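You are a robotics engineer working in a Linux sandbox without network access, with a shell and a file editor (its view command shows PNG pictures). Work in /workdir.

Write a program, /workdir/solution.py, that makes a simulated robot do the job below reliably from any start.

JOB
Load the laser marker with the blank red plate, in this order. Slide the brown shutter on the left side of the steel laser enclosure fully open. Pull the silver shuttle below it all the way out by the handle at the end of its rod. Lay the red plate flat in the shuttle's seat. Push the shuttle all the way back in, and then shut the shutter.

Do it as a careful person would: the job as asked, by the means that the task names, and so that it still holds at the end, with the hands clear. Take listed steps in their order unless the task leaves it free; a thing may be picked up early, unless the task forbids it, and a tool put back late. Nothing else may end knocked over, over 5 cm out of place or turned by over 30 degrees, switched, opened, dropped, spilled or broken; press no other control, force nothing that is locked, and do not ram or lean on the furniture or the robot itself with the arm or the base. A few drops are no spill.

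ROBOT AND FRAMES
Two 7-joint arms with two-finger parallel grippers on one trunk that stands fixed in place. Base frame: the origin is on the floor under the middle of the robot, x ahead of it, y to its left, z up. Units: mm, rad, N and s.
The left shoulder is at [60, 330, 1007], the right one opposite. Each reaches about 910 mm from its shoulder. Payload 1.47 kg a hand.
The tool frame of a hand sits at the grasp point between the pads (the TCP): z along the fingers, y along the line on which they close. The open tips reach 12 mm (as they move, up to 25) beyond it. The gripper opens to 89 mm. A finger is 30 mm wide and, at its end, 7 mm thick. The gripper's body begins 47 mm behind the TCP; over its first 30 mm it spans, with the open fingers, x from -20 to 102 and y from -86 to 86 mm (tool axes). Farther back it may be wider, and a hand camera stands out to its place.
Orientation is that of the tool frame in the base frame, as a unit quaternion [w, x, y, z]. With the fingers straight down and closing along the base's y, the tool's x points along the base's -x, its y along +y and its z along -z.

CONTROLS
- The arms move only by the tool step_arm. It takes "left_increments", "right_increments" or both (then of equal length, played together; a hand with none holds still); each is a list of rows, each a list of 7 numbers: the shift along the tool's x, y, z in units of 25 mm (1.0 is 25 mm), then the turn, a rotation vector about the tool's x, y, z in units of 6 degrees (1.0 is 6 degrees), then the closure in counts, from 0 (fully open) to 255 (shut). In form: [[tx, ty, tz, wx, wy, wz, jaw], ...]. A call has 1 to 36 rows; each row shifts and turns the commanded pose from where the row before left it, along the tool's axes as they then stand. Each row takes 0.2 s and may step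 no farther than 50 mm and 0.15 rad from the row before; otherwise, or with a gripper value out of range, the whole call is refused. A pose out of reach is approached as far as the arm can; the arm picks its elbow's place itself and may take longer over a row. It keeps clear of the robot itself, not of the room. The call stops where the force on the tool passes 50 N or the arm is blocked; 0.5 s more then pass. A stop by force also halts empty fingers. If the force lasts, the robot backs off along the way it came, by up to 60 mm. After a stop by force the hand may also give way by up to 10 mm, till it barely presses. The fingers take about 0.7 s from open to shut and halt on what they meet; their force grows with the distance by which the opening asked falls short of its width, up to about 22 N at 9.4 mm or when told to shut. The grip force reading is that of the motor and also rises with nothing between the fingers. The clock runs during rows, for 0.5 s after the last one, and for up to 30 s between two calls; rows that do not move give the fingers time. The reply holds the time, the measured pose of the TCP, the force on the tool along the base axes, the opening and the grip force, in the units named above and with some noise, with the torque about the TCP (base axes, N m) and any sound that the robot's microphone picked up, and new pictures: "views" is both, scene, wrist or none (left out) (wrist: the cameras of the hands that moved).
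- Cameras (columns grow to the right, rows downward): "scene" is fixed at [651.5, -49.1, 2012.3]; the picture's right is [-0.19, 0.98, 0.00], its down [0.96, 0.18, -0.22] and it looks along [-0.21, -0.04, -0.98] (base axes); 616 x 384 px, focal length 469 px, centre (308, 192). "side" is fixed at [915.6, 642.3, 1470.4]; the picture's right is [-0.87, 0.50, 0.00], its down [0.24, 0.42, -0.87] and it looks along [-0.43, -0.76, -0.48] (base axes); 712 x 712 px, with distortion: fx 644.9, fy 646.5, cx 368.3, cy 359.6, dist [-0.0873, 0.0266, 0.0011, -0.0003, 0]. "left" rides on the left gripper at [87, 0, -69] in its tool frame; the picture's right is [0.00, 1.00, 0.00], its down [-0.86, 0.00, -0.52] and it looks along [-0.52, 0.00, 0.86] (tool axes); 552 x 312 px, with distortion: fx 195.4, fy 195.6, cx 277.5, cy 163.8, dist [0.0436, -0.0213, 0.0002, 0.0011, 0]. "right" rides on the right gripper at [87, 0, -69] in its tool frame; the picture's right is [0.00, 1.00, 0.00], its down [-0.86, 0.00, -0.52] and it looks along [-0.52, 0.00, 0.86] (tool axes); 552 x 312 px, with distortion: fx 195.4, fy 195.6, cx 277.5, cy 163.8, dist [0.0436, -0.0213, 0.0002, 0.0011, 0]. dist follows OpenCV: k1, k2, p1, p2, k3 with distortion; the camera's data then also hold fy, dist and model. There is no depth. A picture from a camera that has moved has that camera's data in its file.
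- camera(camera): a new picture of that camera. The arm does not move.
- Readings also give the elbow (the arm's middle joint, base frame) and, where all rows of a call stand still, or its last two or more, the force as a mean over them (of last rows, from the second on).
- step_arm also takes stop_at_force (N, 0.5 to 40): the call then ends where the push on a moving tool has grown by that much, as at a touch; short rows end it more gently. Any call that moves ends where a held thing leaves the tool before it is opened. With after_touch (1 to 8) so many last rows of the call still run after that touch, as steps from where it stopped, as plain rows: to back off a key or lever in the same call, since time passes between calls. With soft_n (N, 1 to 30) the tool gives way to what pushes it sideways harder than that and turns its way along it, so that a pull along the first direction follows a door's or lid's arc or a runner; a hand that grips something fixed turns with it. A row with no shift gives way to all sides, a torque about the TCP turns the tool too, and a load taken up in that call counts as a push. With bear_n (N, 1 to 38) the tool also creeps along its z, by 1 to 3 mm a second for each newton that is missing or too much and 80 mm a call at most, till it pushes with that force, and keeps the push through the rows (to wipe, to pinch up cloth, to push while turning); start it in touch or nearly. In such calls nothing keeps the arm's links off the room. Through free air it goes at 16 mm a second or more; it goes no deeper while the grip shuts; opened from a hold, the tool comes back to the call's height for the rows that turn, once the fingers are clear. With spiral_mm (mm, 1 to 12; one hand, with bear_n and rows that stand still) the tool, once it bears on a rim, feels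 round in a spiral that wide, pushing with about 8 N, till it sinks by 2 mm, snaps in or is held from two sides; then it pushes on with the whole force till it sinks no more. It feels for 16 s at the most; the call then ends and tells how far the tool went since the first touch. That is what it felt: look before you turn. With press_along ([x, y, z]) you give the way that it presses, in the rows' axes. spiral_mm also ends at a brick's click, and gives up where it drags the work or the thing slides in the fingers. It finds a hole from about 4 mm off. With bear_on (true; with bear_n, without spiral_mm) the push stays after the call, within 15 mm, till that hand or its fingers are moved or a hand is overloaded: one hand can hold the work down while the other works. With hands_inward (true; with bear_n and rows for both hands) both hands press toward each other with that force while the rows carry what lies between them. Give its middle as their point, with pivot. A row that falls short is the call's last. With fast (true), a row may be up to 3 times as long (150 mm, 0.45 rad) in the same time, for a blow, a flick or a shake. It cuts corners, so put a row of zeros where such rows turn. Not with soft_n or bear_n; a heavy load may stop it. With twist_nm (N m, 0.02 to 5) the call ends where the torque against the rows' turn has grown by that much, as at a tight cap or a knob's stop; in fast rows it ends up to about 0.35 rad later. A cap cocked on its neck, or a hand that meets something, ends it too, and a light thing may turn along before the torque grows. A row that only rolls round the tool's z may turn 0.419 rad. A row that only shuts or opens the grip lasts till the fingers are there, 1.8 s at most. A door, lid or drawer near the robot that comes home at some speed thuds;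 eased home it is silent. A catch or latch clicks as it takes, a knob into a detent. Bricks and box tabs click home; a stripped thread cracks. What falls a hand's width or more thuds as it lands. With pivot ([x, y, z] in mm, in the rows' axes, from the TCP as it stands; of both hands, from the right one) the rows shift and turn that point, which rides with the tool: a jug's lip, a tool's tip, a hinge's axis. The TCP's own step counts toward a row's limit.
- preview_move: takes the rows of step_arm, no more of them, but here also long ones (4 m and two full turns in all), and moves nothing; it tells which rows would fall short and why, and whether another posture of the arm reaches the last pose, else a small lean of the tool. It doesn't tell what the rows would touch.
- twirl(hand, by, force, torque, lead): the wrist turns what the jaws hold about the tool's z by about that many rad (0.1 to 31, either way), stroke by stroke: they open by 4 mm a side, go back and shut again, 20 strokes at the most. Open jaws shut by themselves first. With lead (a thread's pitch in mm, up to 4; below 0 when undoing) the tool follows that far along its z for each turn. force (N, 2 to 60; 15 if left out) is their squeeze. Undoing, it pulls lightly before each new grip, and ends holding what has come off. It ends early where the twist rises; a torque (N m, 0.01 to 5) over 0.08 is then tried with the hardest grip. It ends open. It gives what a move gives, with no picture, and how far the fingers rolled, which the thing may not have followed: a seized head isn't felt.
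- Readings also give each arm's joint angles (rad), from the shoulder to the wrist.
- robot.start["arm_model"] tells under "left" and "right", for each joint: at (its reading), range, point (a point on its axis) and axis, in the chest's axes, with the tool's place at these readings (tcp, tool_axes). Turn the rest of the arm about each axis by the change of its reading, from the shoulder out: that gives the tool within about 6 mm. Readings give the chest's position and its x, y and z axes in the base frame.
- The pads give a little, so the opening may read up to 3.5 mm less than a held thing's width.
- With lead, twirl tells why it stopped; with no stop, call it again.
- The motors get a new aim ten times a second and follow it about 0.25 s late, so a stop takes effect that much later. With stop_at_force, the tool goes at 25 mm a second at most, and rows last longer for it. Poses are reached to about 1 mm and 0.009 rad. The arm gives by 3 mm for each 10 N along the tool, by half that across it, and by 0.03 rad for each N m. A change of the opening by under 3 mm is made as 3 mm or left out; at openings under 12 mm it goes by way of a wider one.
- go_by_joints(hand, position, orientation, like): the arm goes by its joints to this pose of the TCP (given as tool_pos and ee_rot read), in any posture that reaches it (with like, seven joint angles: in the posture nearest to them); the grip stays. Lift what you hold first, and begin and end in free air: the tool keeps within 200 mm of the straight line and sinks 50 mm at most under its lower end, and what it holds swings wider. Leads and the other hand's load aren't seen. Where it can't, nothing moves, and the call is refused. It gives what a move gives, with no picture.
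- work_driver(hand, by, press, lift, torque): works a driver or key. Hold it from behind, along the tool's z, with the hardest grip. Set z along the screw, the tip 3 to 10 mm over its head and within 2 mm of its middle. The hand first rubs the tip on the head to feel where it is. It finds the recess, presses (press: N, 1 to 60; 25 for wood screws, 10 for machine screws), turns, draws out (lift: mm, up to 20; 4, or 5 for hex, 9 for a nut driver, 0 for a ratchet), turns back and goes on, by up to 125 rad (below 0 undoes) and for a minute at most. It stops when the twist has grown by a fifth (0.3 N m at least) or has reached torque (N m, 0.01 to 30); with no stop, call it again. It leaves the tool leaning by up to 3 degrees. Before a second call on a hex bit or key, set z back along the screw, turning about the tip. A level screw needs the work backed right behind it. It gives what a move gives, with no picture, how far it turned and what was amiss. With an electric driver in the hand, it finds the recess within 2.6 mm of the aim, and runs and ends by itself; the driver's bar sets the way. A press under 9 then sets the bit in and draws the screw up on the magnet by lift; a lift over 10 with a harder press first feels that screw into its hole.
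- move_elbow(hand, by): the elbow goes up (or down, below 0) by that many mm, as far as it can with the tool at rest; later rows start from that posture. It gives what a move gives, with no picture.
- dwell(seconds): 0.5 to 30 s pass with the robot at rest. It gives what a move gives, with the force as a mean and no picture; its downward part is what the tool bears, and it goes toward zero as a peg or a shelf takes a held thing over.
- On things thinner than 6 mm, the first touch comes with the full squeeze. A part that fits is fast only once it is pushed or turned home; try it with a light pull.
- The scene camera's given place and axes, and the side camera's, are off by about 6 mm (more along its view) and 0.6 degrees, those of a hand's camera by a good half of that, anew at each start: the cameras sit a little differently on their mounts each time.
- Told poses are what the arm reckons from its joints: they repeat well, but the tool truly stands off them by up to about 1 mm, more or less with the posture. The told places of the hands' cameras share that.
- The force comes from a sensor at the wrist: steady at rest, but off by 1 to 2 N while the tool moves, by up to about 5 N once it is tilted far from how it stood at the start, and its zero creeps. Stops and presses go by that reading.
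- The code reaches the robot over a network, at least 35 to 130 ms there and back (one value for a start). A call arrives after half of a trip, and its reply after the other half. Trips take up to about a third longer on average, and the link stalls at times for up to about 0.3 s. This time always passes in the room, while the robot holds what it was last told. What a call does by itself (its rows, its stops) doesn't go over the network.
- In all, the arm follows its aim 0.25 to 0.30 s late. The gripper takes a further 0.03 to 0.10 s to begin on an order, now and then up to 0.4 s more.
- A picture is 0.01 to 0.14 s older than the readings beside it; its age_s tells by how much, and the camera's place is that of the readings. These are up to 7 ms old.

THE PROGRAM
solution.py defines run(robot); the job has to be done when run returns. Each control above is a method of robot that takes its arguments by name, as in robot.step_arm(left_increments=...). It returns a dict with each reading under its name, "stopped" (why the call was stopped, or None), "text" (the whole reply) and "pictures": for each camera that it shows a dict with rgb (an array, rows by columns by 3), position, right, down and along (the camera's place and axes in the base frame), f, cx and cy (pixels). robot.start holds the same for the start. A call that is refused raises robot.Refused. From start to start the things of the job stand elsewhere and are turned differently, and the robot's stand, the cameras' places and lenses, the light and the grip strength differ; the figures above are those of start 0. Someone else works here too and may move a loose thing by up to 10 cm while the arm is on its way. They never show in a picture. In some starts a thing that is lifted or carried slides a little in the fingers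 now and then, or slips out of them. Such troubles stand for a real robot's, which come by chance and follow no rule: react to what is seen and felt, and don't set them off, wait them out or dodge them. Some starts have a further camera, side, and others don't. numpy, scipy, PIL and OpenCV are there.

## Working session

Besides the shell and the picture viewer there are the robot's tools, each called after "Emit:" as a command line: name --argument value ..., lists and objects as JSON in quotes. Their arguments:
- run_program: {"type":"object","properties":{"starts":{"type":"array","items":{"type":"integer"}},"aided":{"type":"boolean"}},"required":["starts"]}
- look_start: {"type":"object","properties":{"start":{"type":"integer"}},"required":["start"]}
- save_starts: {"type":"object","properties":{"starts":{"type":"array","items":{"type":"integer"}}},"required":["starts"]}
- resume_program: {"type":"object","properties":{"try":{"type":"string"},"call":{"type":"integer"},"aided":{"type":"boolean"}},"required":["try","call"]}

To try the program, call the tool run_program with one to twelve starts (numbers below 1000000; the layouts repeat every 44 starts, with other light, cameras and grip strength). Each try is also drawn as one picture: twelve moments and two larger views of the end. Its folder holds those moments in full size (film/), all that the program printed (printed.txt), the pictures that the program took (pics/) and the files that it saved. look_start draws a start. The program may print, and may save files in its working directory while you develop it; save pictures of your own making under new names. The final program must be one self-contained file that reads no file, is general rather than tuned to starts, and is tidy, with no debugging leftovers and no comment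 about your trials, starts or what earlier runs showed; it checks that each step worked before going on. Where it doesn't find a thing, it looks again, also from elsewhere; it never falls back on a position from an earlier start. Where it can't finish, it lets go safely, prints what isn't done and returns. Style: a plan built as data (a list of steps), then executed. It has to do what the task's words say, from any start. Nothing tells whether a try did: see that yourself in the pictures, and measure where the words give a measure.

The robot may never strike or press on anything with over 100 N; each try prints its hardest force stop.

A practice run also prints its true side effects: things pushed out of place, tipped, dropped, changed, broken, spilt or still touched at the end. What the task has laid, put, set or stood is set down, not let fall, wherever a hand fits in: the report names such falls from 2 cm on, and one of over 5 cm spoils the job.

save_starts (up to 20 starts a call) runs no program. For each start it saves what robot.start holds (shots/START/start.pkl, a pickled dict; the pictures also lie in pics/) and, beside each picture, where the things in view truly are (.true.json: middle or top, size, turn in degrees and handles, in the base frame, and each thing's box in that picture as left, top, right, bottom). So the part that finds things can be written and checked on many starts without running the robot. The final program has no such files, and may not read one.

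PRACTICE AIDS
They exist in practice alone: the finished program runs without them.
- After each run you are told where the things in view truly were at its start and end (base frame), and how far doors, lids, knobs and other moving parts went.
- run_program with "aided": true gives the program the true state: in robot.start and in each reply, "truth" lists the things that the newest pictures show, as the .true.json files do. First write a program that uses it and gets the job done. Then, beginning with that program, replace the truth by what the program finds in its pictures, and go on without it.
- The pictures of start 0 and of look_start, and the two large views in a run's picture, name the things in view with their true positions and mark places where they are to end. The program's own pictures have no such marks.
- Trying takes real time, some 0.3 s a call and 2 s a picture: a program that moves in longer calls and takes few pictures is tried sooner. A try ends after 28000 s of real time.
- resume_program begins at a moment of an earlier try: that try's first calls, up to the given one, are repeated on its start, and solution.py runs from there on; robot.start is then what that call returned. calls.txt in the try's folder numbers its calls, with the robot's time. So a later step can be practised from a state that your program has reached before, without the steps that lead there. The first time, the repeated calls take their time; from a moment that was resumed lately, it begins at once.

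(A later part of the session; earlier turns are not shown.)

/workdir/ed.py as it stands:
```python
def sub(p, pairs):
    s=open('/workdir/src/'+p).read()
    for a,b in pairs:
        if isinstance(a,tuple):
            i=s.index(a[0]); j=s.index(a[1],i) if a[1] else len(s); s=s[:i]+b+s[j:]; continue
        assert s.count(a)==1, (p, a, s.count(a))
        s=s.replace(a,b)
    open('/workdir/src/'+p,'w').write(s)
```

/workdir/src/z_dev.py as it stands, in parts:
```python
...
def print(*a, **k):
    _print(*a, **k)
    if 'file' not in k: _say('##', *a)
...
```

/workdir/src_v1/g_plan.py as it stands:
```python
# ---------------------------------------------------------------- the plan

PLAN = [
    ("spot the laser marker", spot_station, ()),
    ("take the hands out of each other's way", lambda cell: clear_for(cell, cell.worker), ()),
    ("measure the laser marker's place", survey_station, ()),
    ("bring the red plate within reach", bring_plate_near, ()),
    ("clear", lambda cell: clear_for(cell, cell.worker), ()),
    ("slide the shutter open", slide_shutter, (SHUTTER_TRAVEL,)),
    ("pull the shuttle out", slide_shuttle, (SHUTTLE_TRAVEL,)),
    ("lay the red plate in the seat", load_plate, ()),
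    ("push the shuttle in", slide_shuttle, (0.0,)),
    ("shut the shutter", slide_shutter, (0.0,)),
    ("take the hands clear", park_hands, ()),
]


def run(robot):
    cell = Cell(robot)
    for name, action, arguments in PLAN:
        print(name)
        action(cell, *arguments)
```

```bash
cd /workdir && cat src/c_arm.py src/d_move.py
```

```text
# ---------------------------------------------------------------- the arm's build

FINGER_HALF = 15.0
CAMERA = np.array([87.0, 0.0, -69.0])
OPEN = 88.8
PINCH_OPENING = 66.0
STRAIGHTEST_ELBOW = 0.58
ELBOW_ASIDE = 0.3
NO_HAND = np.zeros((0, 4))


def tip_length(opening):
    """How far the fingertips reach beyond the TCP."""
    return 55 * np.sqrt(1 - (opening / 110 - 0.15) ** 2) - 29.4


def hand_spheres(opening, held=None):
    """Spheres (x, y, z, radius) in the tool frame that cover the hand and a plate held in it."""
    tip, half = tip_length(opening), opening / 2
    spheres = [(0, 0, -68, 24), (90, 0, -78, 24), (65, 0, -110, 10), (45, 0, -135, 10),
               (0, 0, -175, 42), (0, 0, -215, 42), (0, 0, -255, 44)]
    for s in (-1, 1):
        spheres += [(x, s * (half + 3.5), tip - 4, 4.5) for x in (-11, 0, 11)]
        spheres += [(x, s * (half + 5), tip - z, 8) for x in (-8, 8) for z in (16, 30)]
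        spheres += [(0, s * (half + 14), -25, 16), (0, s * (half + 22), -48, 20), (0, s * 38, -68, 24),
                    (0, s * 25, -100, 33), (0, s * 18, -135, 40), (-40, s * 8, -90, 16), (-40, s * 8, -106, 16)]
    if held is not None:
        rim = apply(held, Outline.rectangle(PLATE, 17, 0).points - UP)
        spheres += [(*point, 2) for point in rim]
    return np.array(spheres, float)


class Linkage:
    """One arm's kinematics in the base frame. All methods work on many postures at once."""

    def __init__(self, start, name):
        model = start["arm_model"][name]
        chest = pose(start["chest position"], Rotation.from_matrix(np.transpose(start["chest axes"])).as_rotvec())
        self.zero = np.array(model["at"])
        self.low, self.high = np.array(model["range"]).T + [[0.12], [-0.12]]
        self.low[3] = STRAIGHTEST_ELBOW
        self.points = apply(chest, model["point"])
        self.axes = unit(model["axis"]) @ chest[:3, :3].T
        self.tool = chest @ pose(model["tcp"], Rotation.from_matrix(np.transpose(model["tool_axes"])).as_rotvec())
        self.shoulder = self.points[0]
        self.sense = np.sign(self.axes[0, 2])
        self.rest = np.array([0, 0, -self.sense * ELBOW_ASIDE, 0, 0, 0, 0])

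    def forward(self, q):
        """Tool poses, and a point on each joint's axis and its direction."""
        q = np.atleast_2d(q)
        turns = Rotation.from_rotvec(((q - self.zero)[..., None] * self.axes).reshape(-1, 3)).as_matrix()
        turns = turns.reshape(len(q), 7, 3, 3)
        T = np.tile(np.eye(4), (len(q), 1, 1))
        points, axes = np.empty((2, len(q), 7, 3))
        for i in range(7):
            points[:, i] = T[:, :3, :3] @ self.points[i] + T[:, :3, 3]
            axes[:, i] = T[:, :3, :3] @ self.axes[i]
            T[:, :3, :3] = T[:, :3, :3] @ turns[:, i]
            T[:, :3, 3] = points[:, i] - T[:, :3, :3] @ self.points[i]
        return T @ self.tool, points, axes

    def solve(self, goals, q, rounds=14, tidy=0):
        """Postures near q that reach the goals, and which do. The first `tidy` rounds untwist the arm."""
        q = np.array(q, float)
        low, high = np.minimum(self.low, q), np.maximum(self.high, q)
        for k in range(rounds):
            T, points, axes = self.forward(q)
            turn = rotvec_of(goals[:, :3, :3] @ T[:, :3, :3].transpose(0, 2, 1))
            error = np.hstack([(goals - T)[:, :3, 3] / 300, turn])
            if k >= tidy and np.abs(error).max() < 3e-4:
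                break
            Jt = np.concatenate([np.cross(axes, T[:, None, :3, 3] - points) / 300, axes], axis=2)
            J = Jt.transpose(0, 2, 1)
            pull = (0.5 * (k < tidy) * (self.rest - q) * [0, 0, 1, 0, 0.1, 0, 0])[..., None]
            step = (pull + Jt @ np.linalg.solve(J @ Jt + 4e-4 * np.eye(6), error[..., None] - J @ pull))[..., 0]
            step *= np.minimum(1, 0.4 / (np.abs(step).max(axis=1, keepdims=True) + 1e-9))
            q = np.clip(q + step, low, high)
        return q, np.abs(error).max(axis=1) < 2e-3

    def track(self, goals, q):
        """The postures that the robot takes from q through the goals: it turns its joints as little as it can."""
        postures = [np.atleast_2d(q)]
        for goal in goals:
            postures.append(self.solve(goal[None], postures[-1], rounds=4)[0])
        return np.vstack(postures)

    def postures(self, goals, forearm_roll=0.0):
        """Postures for the goals with the elbow up and away from the enclosure, and which goals they reach."""
        out = goals[:, :3, 3] - 150 * goals[:, :3, 2] - self.shoulder
        bend = np.interp(np.linalg.norm(out, axis=1), (300, 700), (2.5, 1.0))
        q = np.zeros((len(goals), 7))
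        q[:, 0], q[:, 1], q[:, 3] = self.sense * np.arctan2(out[:, 1], out[:, 0]), 1.6 - 0.8 * bend, bend
        q[:, 4], q[:, 5] = forearm_roll, 1.1
        own = self.forward(q)[0]
        swing = np.cross(goals[:, :3, 2], own[:, :3, 2])
        swing *= (np.arccos(np.clip((goals[:, :3, 2] * own[:, :3, 2]).sum(axis=1), -1, 1))
                  / (np.linalg.norm(swing, axis=1) + 1e-9))[:, None]
        camera_side = Rotation.from_rotvec(swing).apply(goals[:, :3, 0])
        roll = np.arctan2((camera_side * own[:, :3, 1]).sum(axis=1), (camera_side * own[:, :3, 0]).sum(axis=1))
        q[:, 6] = np.clip(self.sense * roll, self.low[6], self.high[6])
        q, reached = self.solve(goals, q, rounds=26, tidy=16)
        return q, reached & (np.abs(q - self.rest)[:, 2] < 0.6)

    def spheres(self, q, hand):
        """Centres and radii of spheres that cover the arm, given those of its hand."""
        T, points, axes = self.forward(q)
        axes = axes * self.sense
        shoulder, elbow, wrist = points[:, 1], points[:, 3], points[:, 5]
        links = [(shoulder + 130 * axes[:, 2] + 30 * axes[:, 1], 80)]
        links += [(elbow + aside * axes[:, 3], 52) for aside in (-55, 0, 55)]
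        links += [(wrist - back * axes[:, 4] + aside * axes[:, 3], radius)
                  for back, aside, radius in ((255, -55, 52), (255, -5, 52), (205, 0, 50), (155, 0, 48))]
        links += [((elbow + wrist - 255 * axes[:, 4]) / 2 - 65 * axes[:, 3], 46)]
        links += [(wrist - back * axes[:, 4] + aside * axes[:, 5], radius)
                  for back, aside, radius in ((110, -40, 40), (60, -60, 38), (0, -45, 46), (0, 5, 48))]
        centres = np.concatenate([np.stack([centre for centre, _ in links], axis=1),
                                  hand[:, :3] @ T[:, :3, :3].transpose(0, 2, 1) + T[:, None, :3, 3]], axis=1)
        return centres, np.r_[[radius for _, radius in links], hand[:, 3]]


def box_distance(points, boxes):
    """The distance from each point to the nearest box."""
    nearest = np.full(points.shape[:-1], np.inf)
    for box in boxes:
        outside = np.maximum(np.maximum(box[0::2] - points, points - box[1::2]), 0)
        nearest = np.minimum(nearest, np.einsum("...i,...i", outside, outside))
    return np.sqrt(nearest)


# ---------------------------------------------------------------- moving

ROWS_A_CALL = 36
ROW_TURN = 0.11
TRAVEL_PACE = 32.0
CARRY_PACE = 16.0
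TRAVEL_MARGIN = 18.0
TIGHT_MARGIN = 12.0
GIVE_A_NEWTON = 0.15


class Cell:
    """The robot, its latest readings, and what is known of the room."""

    def __init__(self, robot):
        self.robot = robot
        self.readings = dict(robot.start)
        self.views = [View(picture) for picture in robot.start["pictures"].values()]
        self.station = self.seat = None
        self.measured = False
        self.shutter = self.shuttle = 0.0
        self.shuttle_jogged = False
        self.plate = self.blue_plate = self.worker = None
        self.plate_hint = None
        self.arms = [Arm(self, name) for name in ("left", "right")]

    def call(self, control, **arguments):
        reply = getattr(self.robot, control)(**arguments)
        self.readings.update(reply)
        return reply

    def look(self, camera):
        return View(self.call("camera", camera=camera)["pictures"][camera])

    def fixed_cameras(self):
        return [name for name in ("scene", "side") if name in self.robot.start["pictures"]]

    def other(self, arm):
        return self.arms[1 - self.arms.index(arm)]

    def holder(self):
        return next((arm for arm in self.arms if arm.held is not None), None)

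    def distance(self, points, shuttle=None):
        """The distance from points to the nearest thing of the room, with the shuttle as it is or as given."""
        shuttle = self.shuttle if shuttle is None else shuttle
        boxes = np.vstack([FIXED_BOXES, np.add(SHUTTER_BOXES, [0, 0, 0, 0, self.shutter, self.shutter]),
                           np.add(SHUTTLE_BOXES, [0, 0, shuttle, shuttle, 0, 0])])
        nearest = box_distance(points, boxes)
        if self.blue_plate is not None:
            a, b = PLATE[:2] / 2
            box = np.array([[-a, a, -b, b, -PLATE[2], 5]])
            nearest = np.minimum(nearest, box_distance(apply(inverse(self.blue_plate), points), box))
        return nearest


class Arm:
    """One arm with its hand and its camera."""

    def __init__(self, cell, name):
        self.cell, self.name = cell, name
        self.linkage = Linkage(cell.robot.start, name)
        self.aim = self.told()
        self.opening = OPEN
        self.held = None
        self.mount = np.eye(4)
        self.tried = []

    def read(self, what):
        return np.array(self.cell.readings[f"{self.name}_{what}"], float)

    def told(self):
        """The measured tool pose in the base frame."""
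        return pose(self.read("tool_pos"), Rotation.from_quat(np.roll(self.read("ee_rot"), -1)).as_rotvec())

    def tool(self):
        return inverse(self.cell.station) @ self.told()

    def aimed(self):
        return inverse(self.cell.station) @ self.aim

    def shoulder(self):
        return apply(inverse(self.cell.station), self.linkage.shoulder)

    def look(self):
        """A picture from the hand's camera, and that camera's pose."""
        view = self.cell.look(self.name)
        camera = inverse(self.cell.station) @ view.pose @ self.mount
        hand = hand_spheres(self.read("width"))
        hand = hand[hand[:, 0] < 20]
        handle = [(0, self.cell.shuttle - 2, z) for z in (975, 988)]
        view.screens = np.c_[apply(inverse(camera), np.vstack([apply(self.tool(), hand[:, :3]), handle])),
                             np.r_[hand[:, 3] + 2, 19, 19]]
        return view, camera

    def room(self, q, hand, shuttle=None):
        """For each posture, the room left between the station and this arm with a given hand."""
        centres, radii = self.linkage.spheres(q, hand)
        return (self.cell.distance(apply(inverse(self.cell.station), centres), shuttle) - radii).min(axis=1)

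    def clearance(self, q=None):
        """For each posture, or the present one, the room left to the station and the other arm as they are."""
        q = self.read("joint angles") if q is None else q
        hand = hand_spheres(self.read("width"), self.held)
        centres, radii = self.linkage.spheres(q, hand)
        room = self.room(q, hand)
        other = self.cell.other(self)
        its_centres, its_radii = other.linkage.spheres(other.read("joint angles"), hand_spheres(OPEN))
        for centre, radius in zip(its_centres[0], its_radii):
            if radius > 20:
                room = np.minimum(room, (np.linalg.norm(centres - centre, axis=2) - radii - radius).min(axis=1))
        return room

    def assess(self, poses, opening, held=None, shuttle=None):
        """The postures for tool poses and the room left in each; far below zero where out of reach."""
        q, reached = self.linkage.postures(self.cell.station @ np.array(poses))
        room = np.full(len(q), -1000.0)
        if reached.any():
            room[reached] = self.room(q[reached], hand_spheres(opening, held), shuttle)
        return q, room

    def follow(self, goals, **options):
        """Go through poses given in the base frame, one a row. Tells whether the robot stopped early."""
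        if self.cell.station is not None:
            room = self.room(self.linkage.track(goals, self.read("joint angles")), NO_HAND)
            if room.min() < min(room[0] - 2, 0):
                raise Failure(f"the {self.name} arm's elbow or wrist would touch the station")
        jaw = int(np.clip(round((OPEN - self.opening) / 0.35), 0, 255)) if self.opening else 255
        stopped = False
        for first in range(0, len(goals), ROWS_A_CALL):
            part = np.array([self.aim, *goals[first:first + ROWS_A_CALL]])
            steps = inverse(part[:-1]) @ part[1:]
            rows = np.hstack([steps[:, :3, 3] / 25, np.degrees(rotvec_of(steps)) / 6]).tolist()
            increments = {f"{self.name}_increments": [row + [jaw] for row in rows]}
            stopped = bool(self.cell.call("step_arm", **increments, **options)["stopped"])
            self.aim = self.told() if stopped else part[-1]
            if stopped:
                break
        if self.held is not None and self.read("width") < PLATE[1] - 10:
            self.cell.plate, self.cell.plate_hint = None, (self.tool() @ self.held)[:3, 3] * [1, 1, 0] + UP * TABLE
            self.held = None
            raise Failure("the plate left the fingers")
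        return stopped

    def line(self, goal, pace):
        """Poses in the base frame on the straight way from the commanded pose to a goal."""
        step = inverse(self.aimed()) @ goal
        shift, turn = step[:3, 3], rotvec_of(step)
        count = int(max(np.linalg.norm(shift) / pace, np.linalg.norm(turn) / ROW_TURN)) + 1
        return [self.aim @ pose(shift * k / count, turn * k / count) for k in range(1, count + 1)]

    def run_through(self, goals, **options):
        if self.follow(goals, **options):
            raise Failure(f"the {self.name} arm met something on its way")
        if np.linalg.norm((self.told() - self.aim)[:3, 3]) > 8:
            raise Failure(f"the {self.name} arm fell short of its goal")

    def move(self, goal, pace=12.0, **options):
        self.run_through(self.line(goal, pace), **options)

    def feel(self, goal, force, pace=1.0):
        """Go straight toward a goal until the push grows by a force. Tells whether it did."""
        return self.follow(self.line(goal, pace), stop_at_force=force)

    def relax(self):
        """Give way to the force on the tool, so that a held handle gets no kick when the fingers open."""
        for _ in range(3):
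            force = self.read("force") @ self.cell.station[:3, :3]
            if np.linalg.norm(force[:2]) > 3:
                self.move(shifted(self.aimed(), GIVE_A_NEWTON * force * [1, 1, 0]))

    def grip(self, opening):
        """Set the fingers to an opening, or shut them with 0. Gives the opening that they reach."""
        if opening:
            self.held = None
        self.opening = opening
        self.follow([self.aim] * 2)
        for _ in range(2):
            if opening and abs(self.read("width") - opening) > 3:
                self.follow([self.aim] * 3)
        return float(self.read("width"))

    def withdraw(self, shifts):
        """Shift the hand by the first of these shifts if its way is free, else by the one with the most room."""
        goals = np.array([shifted(self.aimed(), shift * share) for shift in shifts for share in np.arange(1, 7) / 6])
        here = np.tile(self.read("joint angles"), (len(goals), 1))
        q, reached = self.linkage.solve(self.cell.station @ goals, here)
        room = np.where(reached, np.minimum(self.clearance(q), 10), -100).reshape(len(shifts), -1)
        score = room.min(axis=1) + room.mean(axis=1) + 100 * (room.min(axis=1) > 3) * (np.arange(len(shifts)) == 0)
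        self.move(shifted(self.aimed(), shifts[np.argmax(score > score.max() - 1)]), pace=8, stop_at_force=10)

    def stretch(self, q0, q1, margin):
        """Postures on a way between two on which the TCP goes straight, or None if it is not free."""
        ends = self.linkage.forward([q0, q1])[0][:, :3, 3]
        count = int(max(np.linalg.norm(ends[1] - ends[0]) / 14, np.abs(q1 - q0).max() / 0.08)) + 2
        q = np.linspace(q0, q1, count)
        goals = self.linkage.forward(q)[0]
        goals[:, :3, 3] = np.linspace(*ends, count)
        q, reached = self.linkage.solve(goals, q)
        if not reached.all() or np.abs(np.diff(q, axis=0)).max() > 0.25 or self.clearance(q).min() < margin:
            return None
        return q

    def route(self, q0, q1, margin, rise):
        """Free stretches from one posture to another, by way of up to two others at most `rise` higher; or None."""
        margin = min(margin, self.clearance([q0, q1]).min() - 2)
        direct = self.stretch(q0, q1, margin)
        if direct is not None:
            return [direct]
        chance = np.random.default_rng(0)
        ends = self.linkage.forward([q0, q1])[0][:, :3, 3]
        share = np.clip(chance.uniform(-0.3, 1.3, (400, 1)), 0, 1)
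        q = q0 + share * (q1 - q0)
        goals = self.linkage.forward(q)[0]
        aside = chance.normal(0, 1, (400, 3)) * chance.uniform(15, 170, (400, 1))
        aside[:, 2] = chance.uniform(0, rise, 400)
        goals[:, :3, 3] = ends[0] + share * (ends[1] - ends[0]) + aside
        q, reached = self.linkage.solve(goals, q)
        room = self.clearance(q)
        length = np.linalg.norm(goals[:, None, :3, 3] - ends, axis=2).sum(axis=1)
        order = [k for k in np.argsort(length - 3 * np.minimum(room, 45)) if reached[k] and room[k] > margin + 3]
        openings, closings = [], []
        for k in order[:40] + order[40::6]:
            first, last = self.stretch(q0, q[k], margin), self.stretch(q[k], q1, margin)
            if first is not None and last is not None:
                return [first, last]
            openings += [(q[k], first)] * (first is not None)
            closings += [(q[k], last)] * (last is not None)
        for (a, first), (b, last) in itertools.product(openings[::3], closings[::3]):
            middle = self.stretch(a, b, margin)
            if middle is not None:
                return [first, middle, last]
        return None

    def swing_elbow(self, q):
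        """Take another posture with the tool where it is, if there is room for that and the robot agrees."""
        if self.clearance(np.linspace(self.read("joint angles"), q, 9)).min() < 8:
            return
        try:
            reply = self.cell.call("go_by_joints", hand=self.name, like=q.tolist(),
                                   position=self.read("tool_pos").tolist(), orientation=self.read("ee_rot").tolist())
        except self.cell.robot.Refused:
            return
        self.aim = self.told()
        if reply["stopped"]:
            raise Failure(f"the {self.name} arm met something as it swung its elbow")

    def traverse(self, postures):
        """Go along a stretch. The elbow strays from the planned postures, so an empty hand stops to bring it back."""
        while len(postures) > 1:
            poses = self.linkage.forward(postures)[0]
            foreseen = self.linkage.track(poses[1:], self.read("joint angles"))
            stray = (foreseen - postures)[:, 2]
            amiss = (np.abs(stray - stray[0]) > 0.4) | (self.room(foreseen, NO_HAND) < 10)
            last = max(np.argmax(amiss), 1) if amiss.any() and self.held is None else len(postures) - 1
            self.run_through(paced([self.aim, *poses[1:last + 1]], TRAVEL_PACE if self.held is None else CARRY_PACE))
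            if self.held is None and abs(stray[last]) > 0.2:
                self.swing_elbow(postures[last])
            postures = postures[last:]

    def travel(self, goal):
        """Go to a pose through free air, round whatever is in the way; with the plate, keep low."""
        for forearm_roll in (0.0, 2.0, -2.0):
            q, reached = self.linkage.postures((self.cell.station @ goal)[None], forearm_roll)
            if reached[0] and self.clearance(q)[0] > 0:
                break
        else:
            raise Failure(f"the {self.name} arm has no room at its goal")
        low, high = [(TIGHT_MARGIN, 10), (TIGHT_MARGIN, 80)], [(TRAVEL_MARGIN, 250), (TIGHT_MARGIN, 150)]
        ways = high if self.held is None else low
        stretches = next(filter(None, (self.route(self.read("joint angles"), q[0], *way) for way in ways)), None)
        if stretches is None:
            raise Failure(f"there is no free way for the {self.name} arm")
        for postures in stretches:
            self.traverse(postures)
        self.aim = self.told()


def paced(poses, pace):
    """The way through closely spaced poses, cut into rows of even effort that start and end gently."""
    poses = np.array(poses)
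    steps = inverse(poses[:-1]) @ poses[1:]
    turns = rotvec_of(steps)
    effort = np.maximum(np.linalg.norm(steps[:, :3, 3], axis=1) / pace, np.linalg.norm(turns, axis=1) / ROW_TURN)
    effort = np.r_[0, np.cumsum(effort + 1e-6)]
    sizes = np.r_[0.5, np.ones(int(effort[-1])), 0.5]
    marks = np.interp(np.cumsum(sizes) / sizes.sum() * effort[-1], effort, np.arange(len(poses)))
    index = np.minimum(marks.astype(int), len(steps) - 1)
    return [poses[k] @ pose(steps[k, :3, 3] * f, turns[k] * f) for k, f in zip(index, marks - index)]
```

```bash
cd /workdir && tail -12 runs/030_start2206/calls.txt | cut -c1-200; tail -9 runs/030_start2214/calls.txt | cut -c1-200; cat src/g_plan.py
```

```text
163 293.4 s go_by_joints
164 296.0 s step_arm
165 297.4 s step_arm
166 301.7 s step_arm
167 305.8 s step_arm
168 307.2 s step_arm
169 308.8 s step_arm
170 308.8 s camera
171 311.8 s step_arm
172 312.8 s go_by_joints
173 317.0 s step_arm
174 319.0 s go_by_joints
153 262.6 s step_arm
154 266.9 s step_arm
155 270.8 s step_arm
156 272.3 s step_arm
157 273.9 s step_arm
158 274.0 s camera
159 276.5 s step_arm
160 281.3 s step_arm
161 283.0 s go_by_joints
# ---------------------------------------------------------------- the plan

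Step = namedtuple("Step", "name action check tries")

PLAN = [
    Step("find the laser marker", find_station, station_is_measured, 3),
    Step("have the red plate within reach", bring_plate_near, plate_is_in_reach, 12),
    Step("slide the shutter fully open", partial(slide_shutter, height=SHUTTER_TRAVEL),
         partial(shutter_is_at, height=SHUTTER_TRAVEL), 3),
    Step("pull the shuttle all the way out", partial(slide_shuttle, out=SHUTTLE_TRAVEL), shuttle_is_out, 5),
    Step("lay the red plate flat in the seat", load_plate, lies_in_seat, 18),
    Step("push the shuttle all the way in", partial(slide_shuttle, out=0.0), shuttle_is_in, 3),
    Step("shut the shutter", partial(slide_shutter, height=0.0), partial(shutter_is_at, height=0.0), 3),
    Step("take the hands clear", park_hands, hands_are_clear, 3),
]


def attempt(cell, action):
    """What an action gives, or None if it fails."""
    try:
        return action(cell)
    except (Failure, cell.robot.Refused, ValueError, cv2.error) as trouble:
        print(f"  {trouble}")
        return None


def carry_out(cell, step):
    """Try a step until its check holds. Tells whether it does."""
    def act_and_check(cell):
        step.action(cell)
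        return step.check(cell)

    for _ in range(step.tries):
        if attempt(cell, act_and_check):
            return True
        attempt(cell, back_off)
    return False


def give_up(cell, steps):
    """Set down what is held, take the hands clear, and tell which steps are not done."""
    if cell.station is not None:
        for action in (put_plate_aside, let_go, back_off, park_hands):
            attempt(cell, action)
    print("Not done:", "; ".join(step.name for step in steps))


def run(robot):
    cell = Cell(robot)
    for number, step in enumerate(PLAN):
        print(step.name)
        if not carry_out(cell, step):
            give_up(cell, PLAN[number:])
            return
    print("The laser marker is loaded.")
```

```bash
cd /workdir && cp solution.py /tmp/solution_dev.py && cat > solution.py <<'EOF'
import numpy as np
from scipy.spatial.transform import Rotation
def run(robot):
    r = robot.start
    def go(dz, pace, **o):
        nonlocal r
        R = Rotation.from_quat(np.roll(r["right_ee_rot"], -1)).as_matrix()
        n = int(abs(dz)/pace)+1
        row = (R.T @ [0,0,dz/n]/25).tolist()+[0,0,0,255]
        r = robot.step_arm(right_increments=[row]*min(n,36), **o)
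        heard = [l for l in r["text"].splitlines() if "heard" in l or "sound" in l]
        print(dz, pace, o, "z", r["right_tool_pos"][2], "F", r["right_force"], (r["stopped"] or "")[:200], heard)
    z0 = r["right_tool_pos"][2]
    for force, pace in [(12,.9),(12,.9),(12,.9),(6,.9),(6,.9),(6,.9),(12,.5),(12,.5),(12,.5),(4,.5),(4,.5),(4,.5)]:
        go(-26, pace, stop_at_force=force)
        go(z0-r["right_tool_pos"][2], 3)
    for k in range(3):
        go(-5.5, .9)
        go(-3, .9, stop_at_force=12)
        go(z0-r["right_tool_pos"][2], 3)
EOF
```

```text
(no output)
```

Emit:
resume_program --try "030_start2206" --call 166

```text
start 2206: the program ran to its end; ended at 375 s after 33 calls; force stops 0; side effects: shutter is still touched; picture: runs/032_start2206/film.png
truly, at the start (base frame, mm): laser shutter middle [714.0, -331.0, 999.0], slid to -0.0 (shut 0.0, open 100.0); marking shuttle middle [711.0, -384.0, 948.0], slid to 0.0 (shut 0.0, open 150.0); blank plate middle [892.0, 73.0, 901.0], turned -92.0 degrees
truly, at the end (base frame, mm): laser shutter middle [714.0, -331.0, 999.0], slid to -0.0 (shut 0.0, open 100.0); marking shuttle middle [711.0, -384.0, 948.0], slid to -0.0 (shut 0.0, open 150.0); blank plate middle [711.0, -419.0, 955.0], turned -89.0 degrees; electric screwdriver middle [975.0, -19.0, 1102.0], turned -90.0 degrees
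truly, parts that move: laser shutter slides from 0 (shut) to 100 (open) mm: -0 at the start, -0 to 100 on the way, -0 at the end; marking shuttle slides from 0 (shut) to 150 (open) mm: 0 at the start, 0 to 150 on the way, -0 at the end
e row's line, as far along as the tool got []
4.399999999999864 3 {} z 1029.4 F [0.5, 0.3, 0.0]  []
-26 0.9 {'stop_at_force': 6} z 1026.7 F [0.8, 0.1, -0.1] stopped in row 11 (right hand): the force on the tool changed by as much as was asked; the commanded pose now lies on the row's line, as far along as the tool got []
4.399999999999864 3 {} z 1029.8 F [0.6, -0.1, 0.1]  []
-26 0.5 {'stop_at_force': 12} z 1026.6 F [-0.2, -0.3, 0.5] stopped in row 26 (right hand): the force on the tool changed by as much as was asked; the commanded pose now lies on the row's line, as far along as the tool got []
4.5 3 {} z 1029.7 F [0.2, -0.3, 0.0]  []
-26 0.5 {'stop_at_force': 12} z 1026.6 F [0.1, 0.0, 0.6] stopped in row 25 (right hand): the force on the tool changed by as much as was asked; the commanded pose now lies on the row's line, as far along as the tool got []
4.5 3 {} z 1029.7 F [0.8, 0.0, -0.1]  []
-26 0.5 {'stop_at_force': 12} z 1026.4 F [0.2, -0.3, 0.5] stopped in row 25 (right hand): the force on the tool changed by as much as was asked; the commanded pose now lies on the row's line, as far along as the tool got []
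4.699999999999818 3 {} z 1029.7 F [0.3, -0.1, 0.0]  []
-26 0.5 {'stop_at_force': 4} z 1026.7 F [-0.1, 0.0, 0.8] stopped in row 15 (right hand): the force on the tool changed by as much as was asked; the commanded pose now lies on the row's line, as far along as the tool got []
4.399999999999864 3 {} z 1029.6 F [1.2, 0.1, 0.1]  []
-26 0.5 {'stop_at_force': 4} z 1026.9 F [0.7, 0.1, 0.6] stopped in row 16 (right hand): the force on the tool changed by as much as was asked; the commanded pose now lies on the row's line, as far along as the tool got []
4.199999999999818 3 {} z 1029.8 F [0.6, -0.1, 0.1]  []
-26 0.5 {'stop_at_force': 4} z 1026.5 F [0.5, 0.0, 0.8] stopped in row 14 (right hand): the force on the tool changed by as much as was asked; the commanded pose now lies on the row's line, as far along as the tool got []
4.599999999999909 3 {} z 1029.7 F [0.7, 0.1, 0.2]  []
-5.5 0.9 {} z 1026.6 F [-0.8, 0.1, 1.8]  []
-3 0.9 {'stop_at_force': 12} z 1026.5 F [-1.9, 0.0, 6.7]  []
4.599999999999909 3 {} z 1026.6 F [0.4, -0.1, 0.2]  []
-5.5 0.9 {} z 1026.5 F [-2.8, 0.1, 7.4]  []
-3 0.9 {'stop_at_force': 12} z 1026.4 F [-4.2, 0.2, 11.4]  []
4.699999999999818 3 {} z 1026.5 F [-2.3, 0.2, 4.4]  []
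-5.5 0.9 {} z 1026.4 F [-4.9, 0.3, 12.9]  []
-3 0.9 {'stop_at_force': 12} z 1026.4 F [-5.6, 0.4, 15.7]  []
4.699999999999818 3 {} z 1026.4 F [-4.0, 0.5, 9.5]  []
```

```bash
cd /workdir && cut -c1-70,200-400 runs/032_start2206/printed.txt | head -14; grep -c thud runs/032_start2206/printed.txt; grep -n "heard" src/z_dev.py; cp /tmp/solution_dev.py solution.py
```

```text
-26 0.9 {'stop_at_force': 12} z 1026.6 F [-1.3, -0.9, 0.2] stopped in  along as the tool got ['heard: thud']
4.5 3 {} z 1030.0 F [0.3, -0.3, -0.1]  []
-26 0.9 {'stop_at_force': 12} z 1026.5 F [-0.2, -0.5, 0.0] stopped in  along as the tool got []
4.599999999999909 3 {} z 1031.2 F [0.8, 0.2, -0.1]  []
-26 0.9 {'stop_at_force': 12} z 1026.5 F [0.2, 0.0, 0.3] stopped in rolong as the tool got []
4.599999999999909 3 {} z 1029.5 F [0.4, 0.0, -0.1]  []
-26 0.9 {'stop_at_force': 6} z 1026.6 F [0.7, 0.2, -0.1] stopped in rolong as the tool got []
4.5 3 {} z 1029.5 F [0.7, 0.0, 0.2]  []
-26 0.9 {'stop_at_force': 6} z 1026.7 F [0.1, -0.2, 0.9] stopped in rolong as the tool got []
4.399999999999864 3 {} z 1029.4 F [0.5, 0.3, 0.0]  []
-26 0.9 {'stop_at_force': 6} z 1026.7 F [0.8, 0.1, -0.1] stopped in rolong as the tool got []
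4.399999999999864 3 {} z 1029.8 F [0.6, -0.1, 0.1]  []
-26 0.5 {'stop_at_force': 12} z 1026.6 F [-0.2, -0.3, 0.5] stopped in  along as the tool got []
4.5 3 {} z 1029.7 F [0.2, -0.3, 0.0]  []
1
```

```bash
cd /workdir && python3 -c "
from ed import sub
sub('e_station.py', [('(end - 6 * sense)','(end - 11 * sense)')])" && grep -n "11 \* sense" src/e_station.py && ./build.sh && cat src/z_dev.py | head -60
```

```text
143:        if not arm.feel(shifted(grip, way * (end - 11 * sense)), force, pace=9):


# ======== development logging
import pickle as _pk, sys as _sys, time as _time
np.set_printoptions(precision=2, suppress=True, linewidth=220)
_call = Cell.call
_shots = []
_log = open('log.txt', 'w')
def _chain():
    f = _sys._getframe(2); n = []
    while f is not None:
        if f.f_code.co_filename.endswith('solution.py') and f.f_code.co_name not in ('follow', 'run_through', 'run', 'look', '_run', '<lambda>', '<listcomp>', 'attempt', 'carry_out', 'act_and_check', 'g'): n.append(f.f_code.co_name)
        f = f.f_back
    return '<'.join(n[:3])
def _say(*a):
    print(*a, file=_log); _log.flush()
def _logged(self, control, **k):
    r = _call(self, control, **k)
    S = inverse(self.station) if self.station is not None else np.eye(4)
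    if control == 'camera':
        p = dict(r['pictures'][k['camera']]); arm = next((a for a in self.arms if a.name == k['camera']), None)
        p.update(cam=k['camera'], tag=_chain(), station=self.station, truth=r.get('truth'), mount=arm and arm.mount, tool=arm and arm.told(), held=arm and arm.held, t=r.get('t'), shutter=self.shutter, shuttle=self.shuttle, seat=self.seat, width=arm and float(arm.read('width')), plate=self.plate)
        _shots.append(p)
        tr = [(t['name'][-7:], t['now']) if 'now' in t else (apply(S, t['centre']).round(1).tolist(), t['yaw'], t.get('tilt')) for t in r.get('truth') or [] if 'now' in t or t['name'] == 'blank plate']
        _say('  pic', len(_shots) - 1, k['camera'], _chain(), tr or '')
    elif control == 'go_by_joints':
        a = next(a for a in self.arms if a.name == k['hand'])
        _say('%.1f' % r['t'], a.name[0], 'untwist', 0, (S @ a.told())[:3, 3].round(1), 'q', a.read('joint angles'), r['stopped'] or '')
    else:
        for a in self.arms:
            rows = k.get(a.name + '_increments')
            if rows:
                T = S @ a.told()
                extra = [t for t in r['text'].split('\n') if not t.startswith(('left_', 'right_', 't:', 'chest', 'stopped', 'stops so')) and 'joints allow' not in t]
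                _say('%.1f' % r['t'], a.name[0], _chain(), len(rows), T[:3, 3].round(1), 'q', a.read('joint angles'), 'F', S[:3, :3] @ a.read('force'), 'w', a.read('width'), 'room %.0f/%.0f' % ((a.clearance()[0], a.room(a.read('joint angles'), np.array([[0, 0, -215., 42]]))[0]) if self.station is not None else (0, 0)), (r['stopped'] or '')[:75], extra or '')
    return r
Cell.call = _logged
def _spy(name, show):
    f = globals()[name]
    def g(*a, **k):
        t = _time.process_time(); r = f(*a, **k); _say('    ', name, show(r, *a), 'cpu %.1f' % (_time.process_time() - t)); return r
    globals()[name] = g
def _p(T): return None if T is None else (T[:3, 3].round(1), np.degrees([np.arcsin(T[2, 0]), np.arcsin(T[2, 1]), bearing(T[:, 0])]).round(1))
_spy('fit_plate', lambda r, *a: (_p(r[0]), round(r[1], 2)) if r[1] else None)
_spy('handover_spot', lambda r, *a: _p(r))
_spy('poses_from_corners', lambda r, *a: [_p(T) for T in r])
_spy('fit_outline', lambda r, *a: (r[0] * np.where(np.array(a[3]) < 0.5, 57.3, 1), r[1].mean(axis=1)))
_pick = pick_plate
def pick_plate(cell, arm, grip):
    _say('    pick', arm.name, grip, _p(cell.plate), 'blue', _p(cell.blue_plate)); return _pick(cell, arm, grip)
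_rake = rake_plate
def rake_plate(cell, arm, stroke, shift):
    _say('    rake', arm.name, stroke[:2], np.degrees(stroke[2:]), shift, _p(cell.plate)); return _rake(cell, arm, stroke, shift)
_nudge = nudge_plate
def nudge_plate(cell):
    _say('    nudge', _p(cell.plate)); return _nudge(cell)
_run = run
_print = print
def print(*a, **k):
    _print(*a, **k)
```

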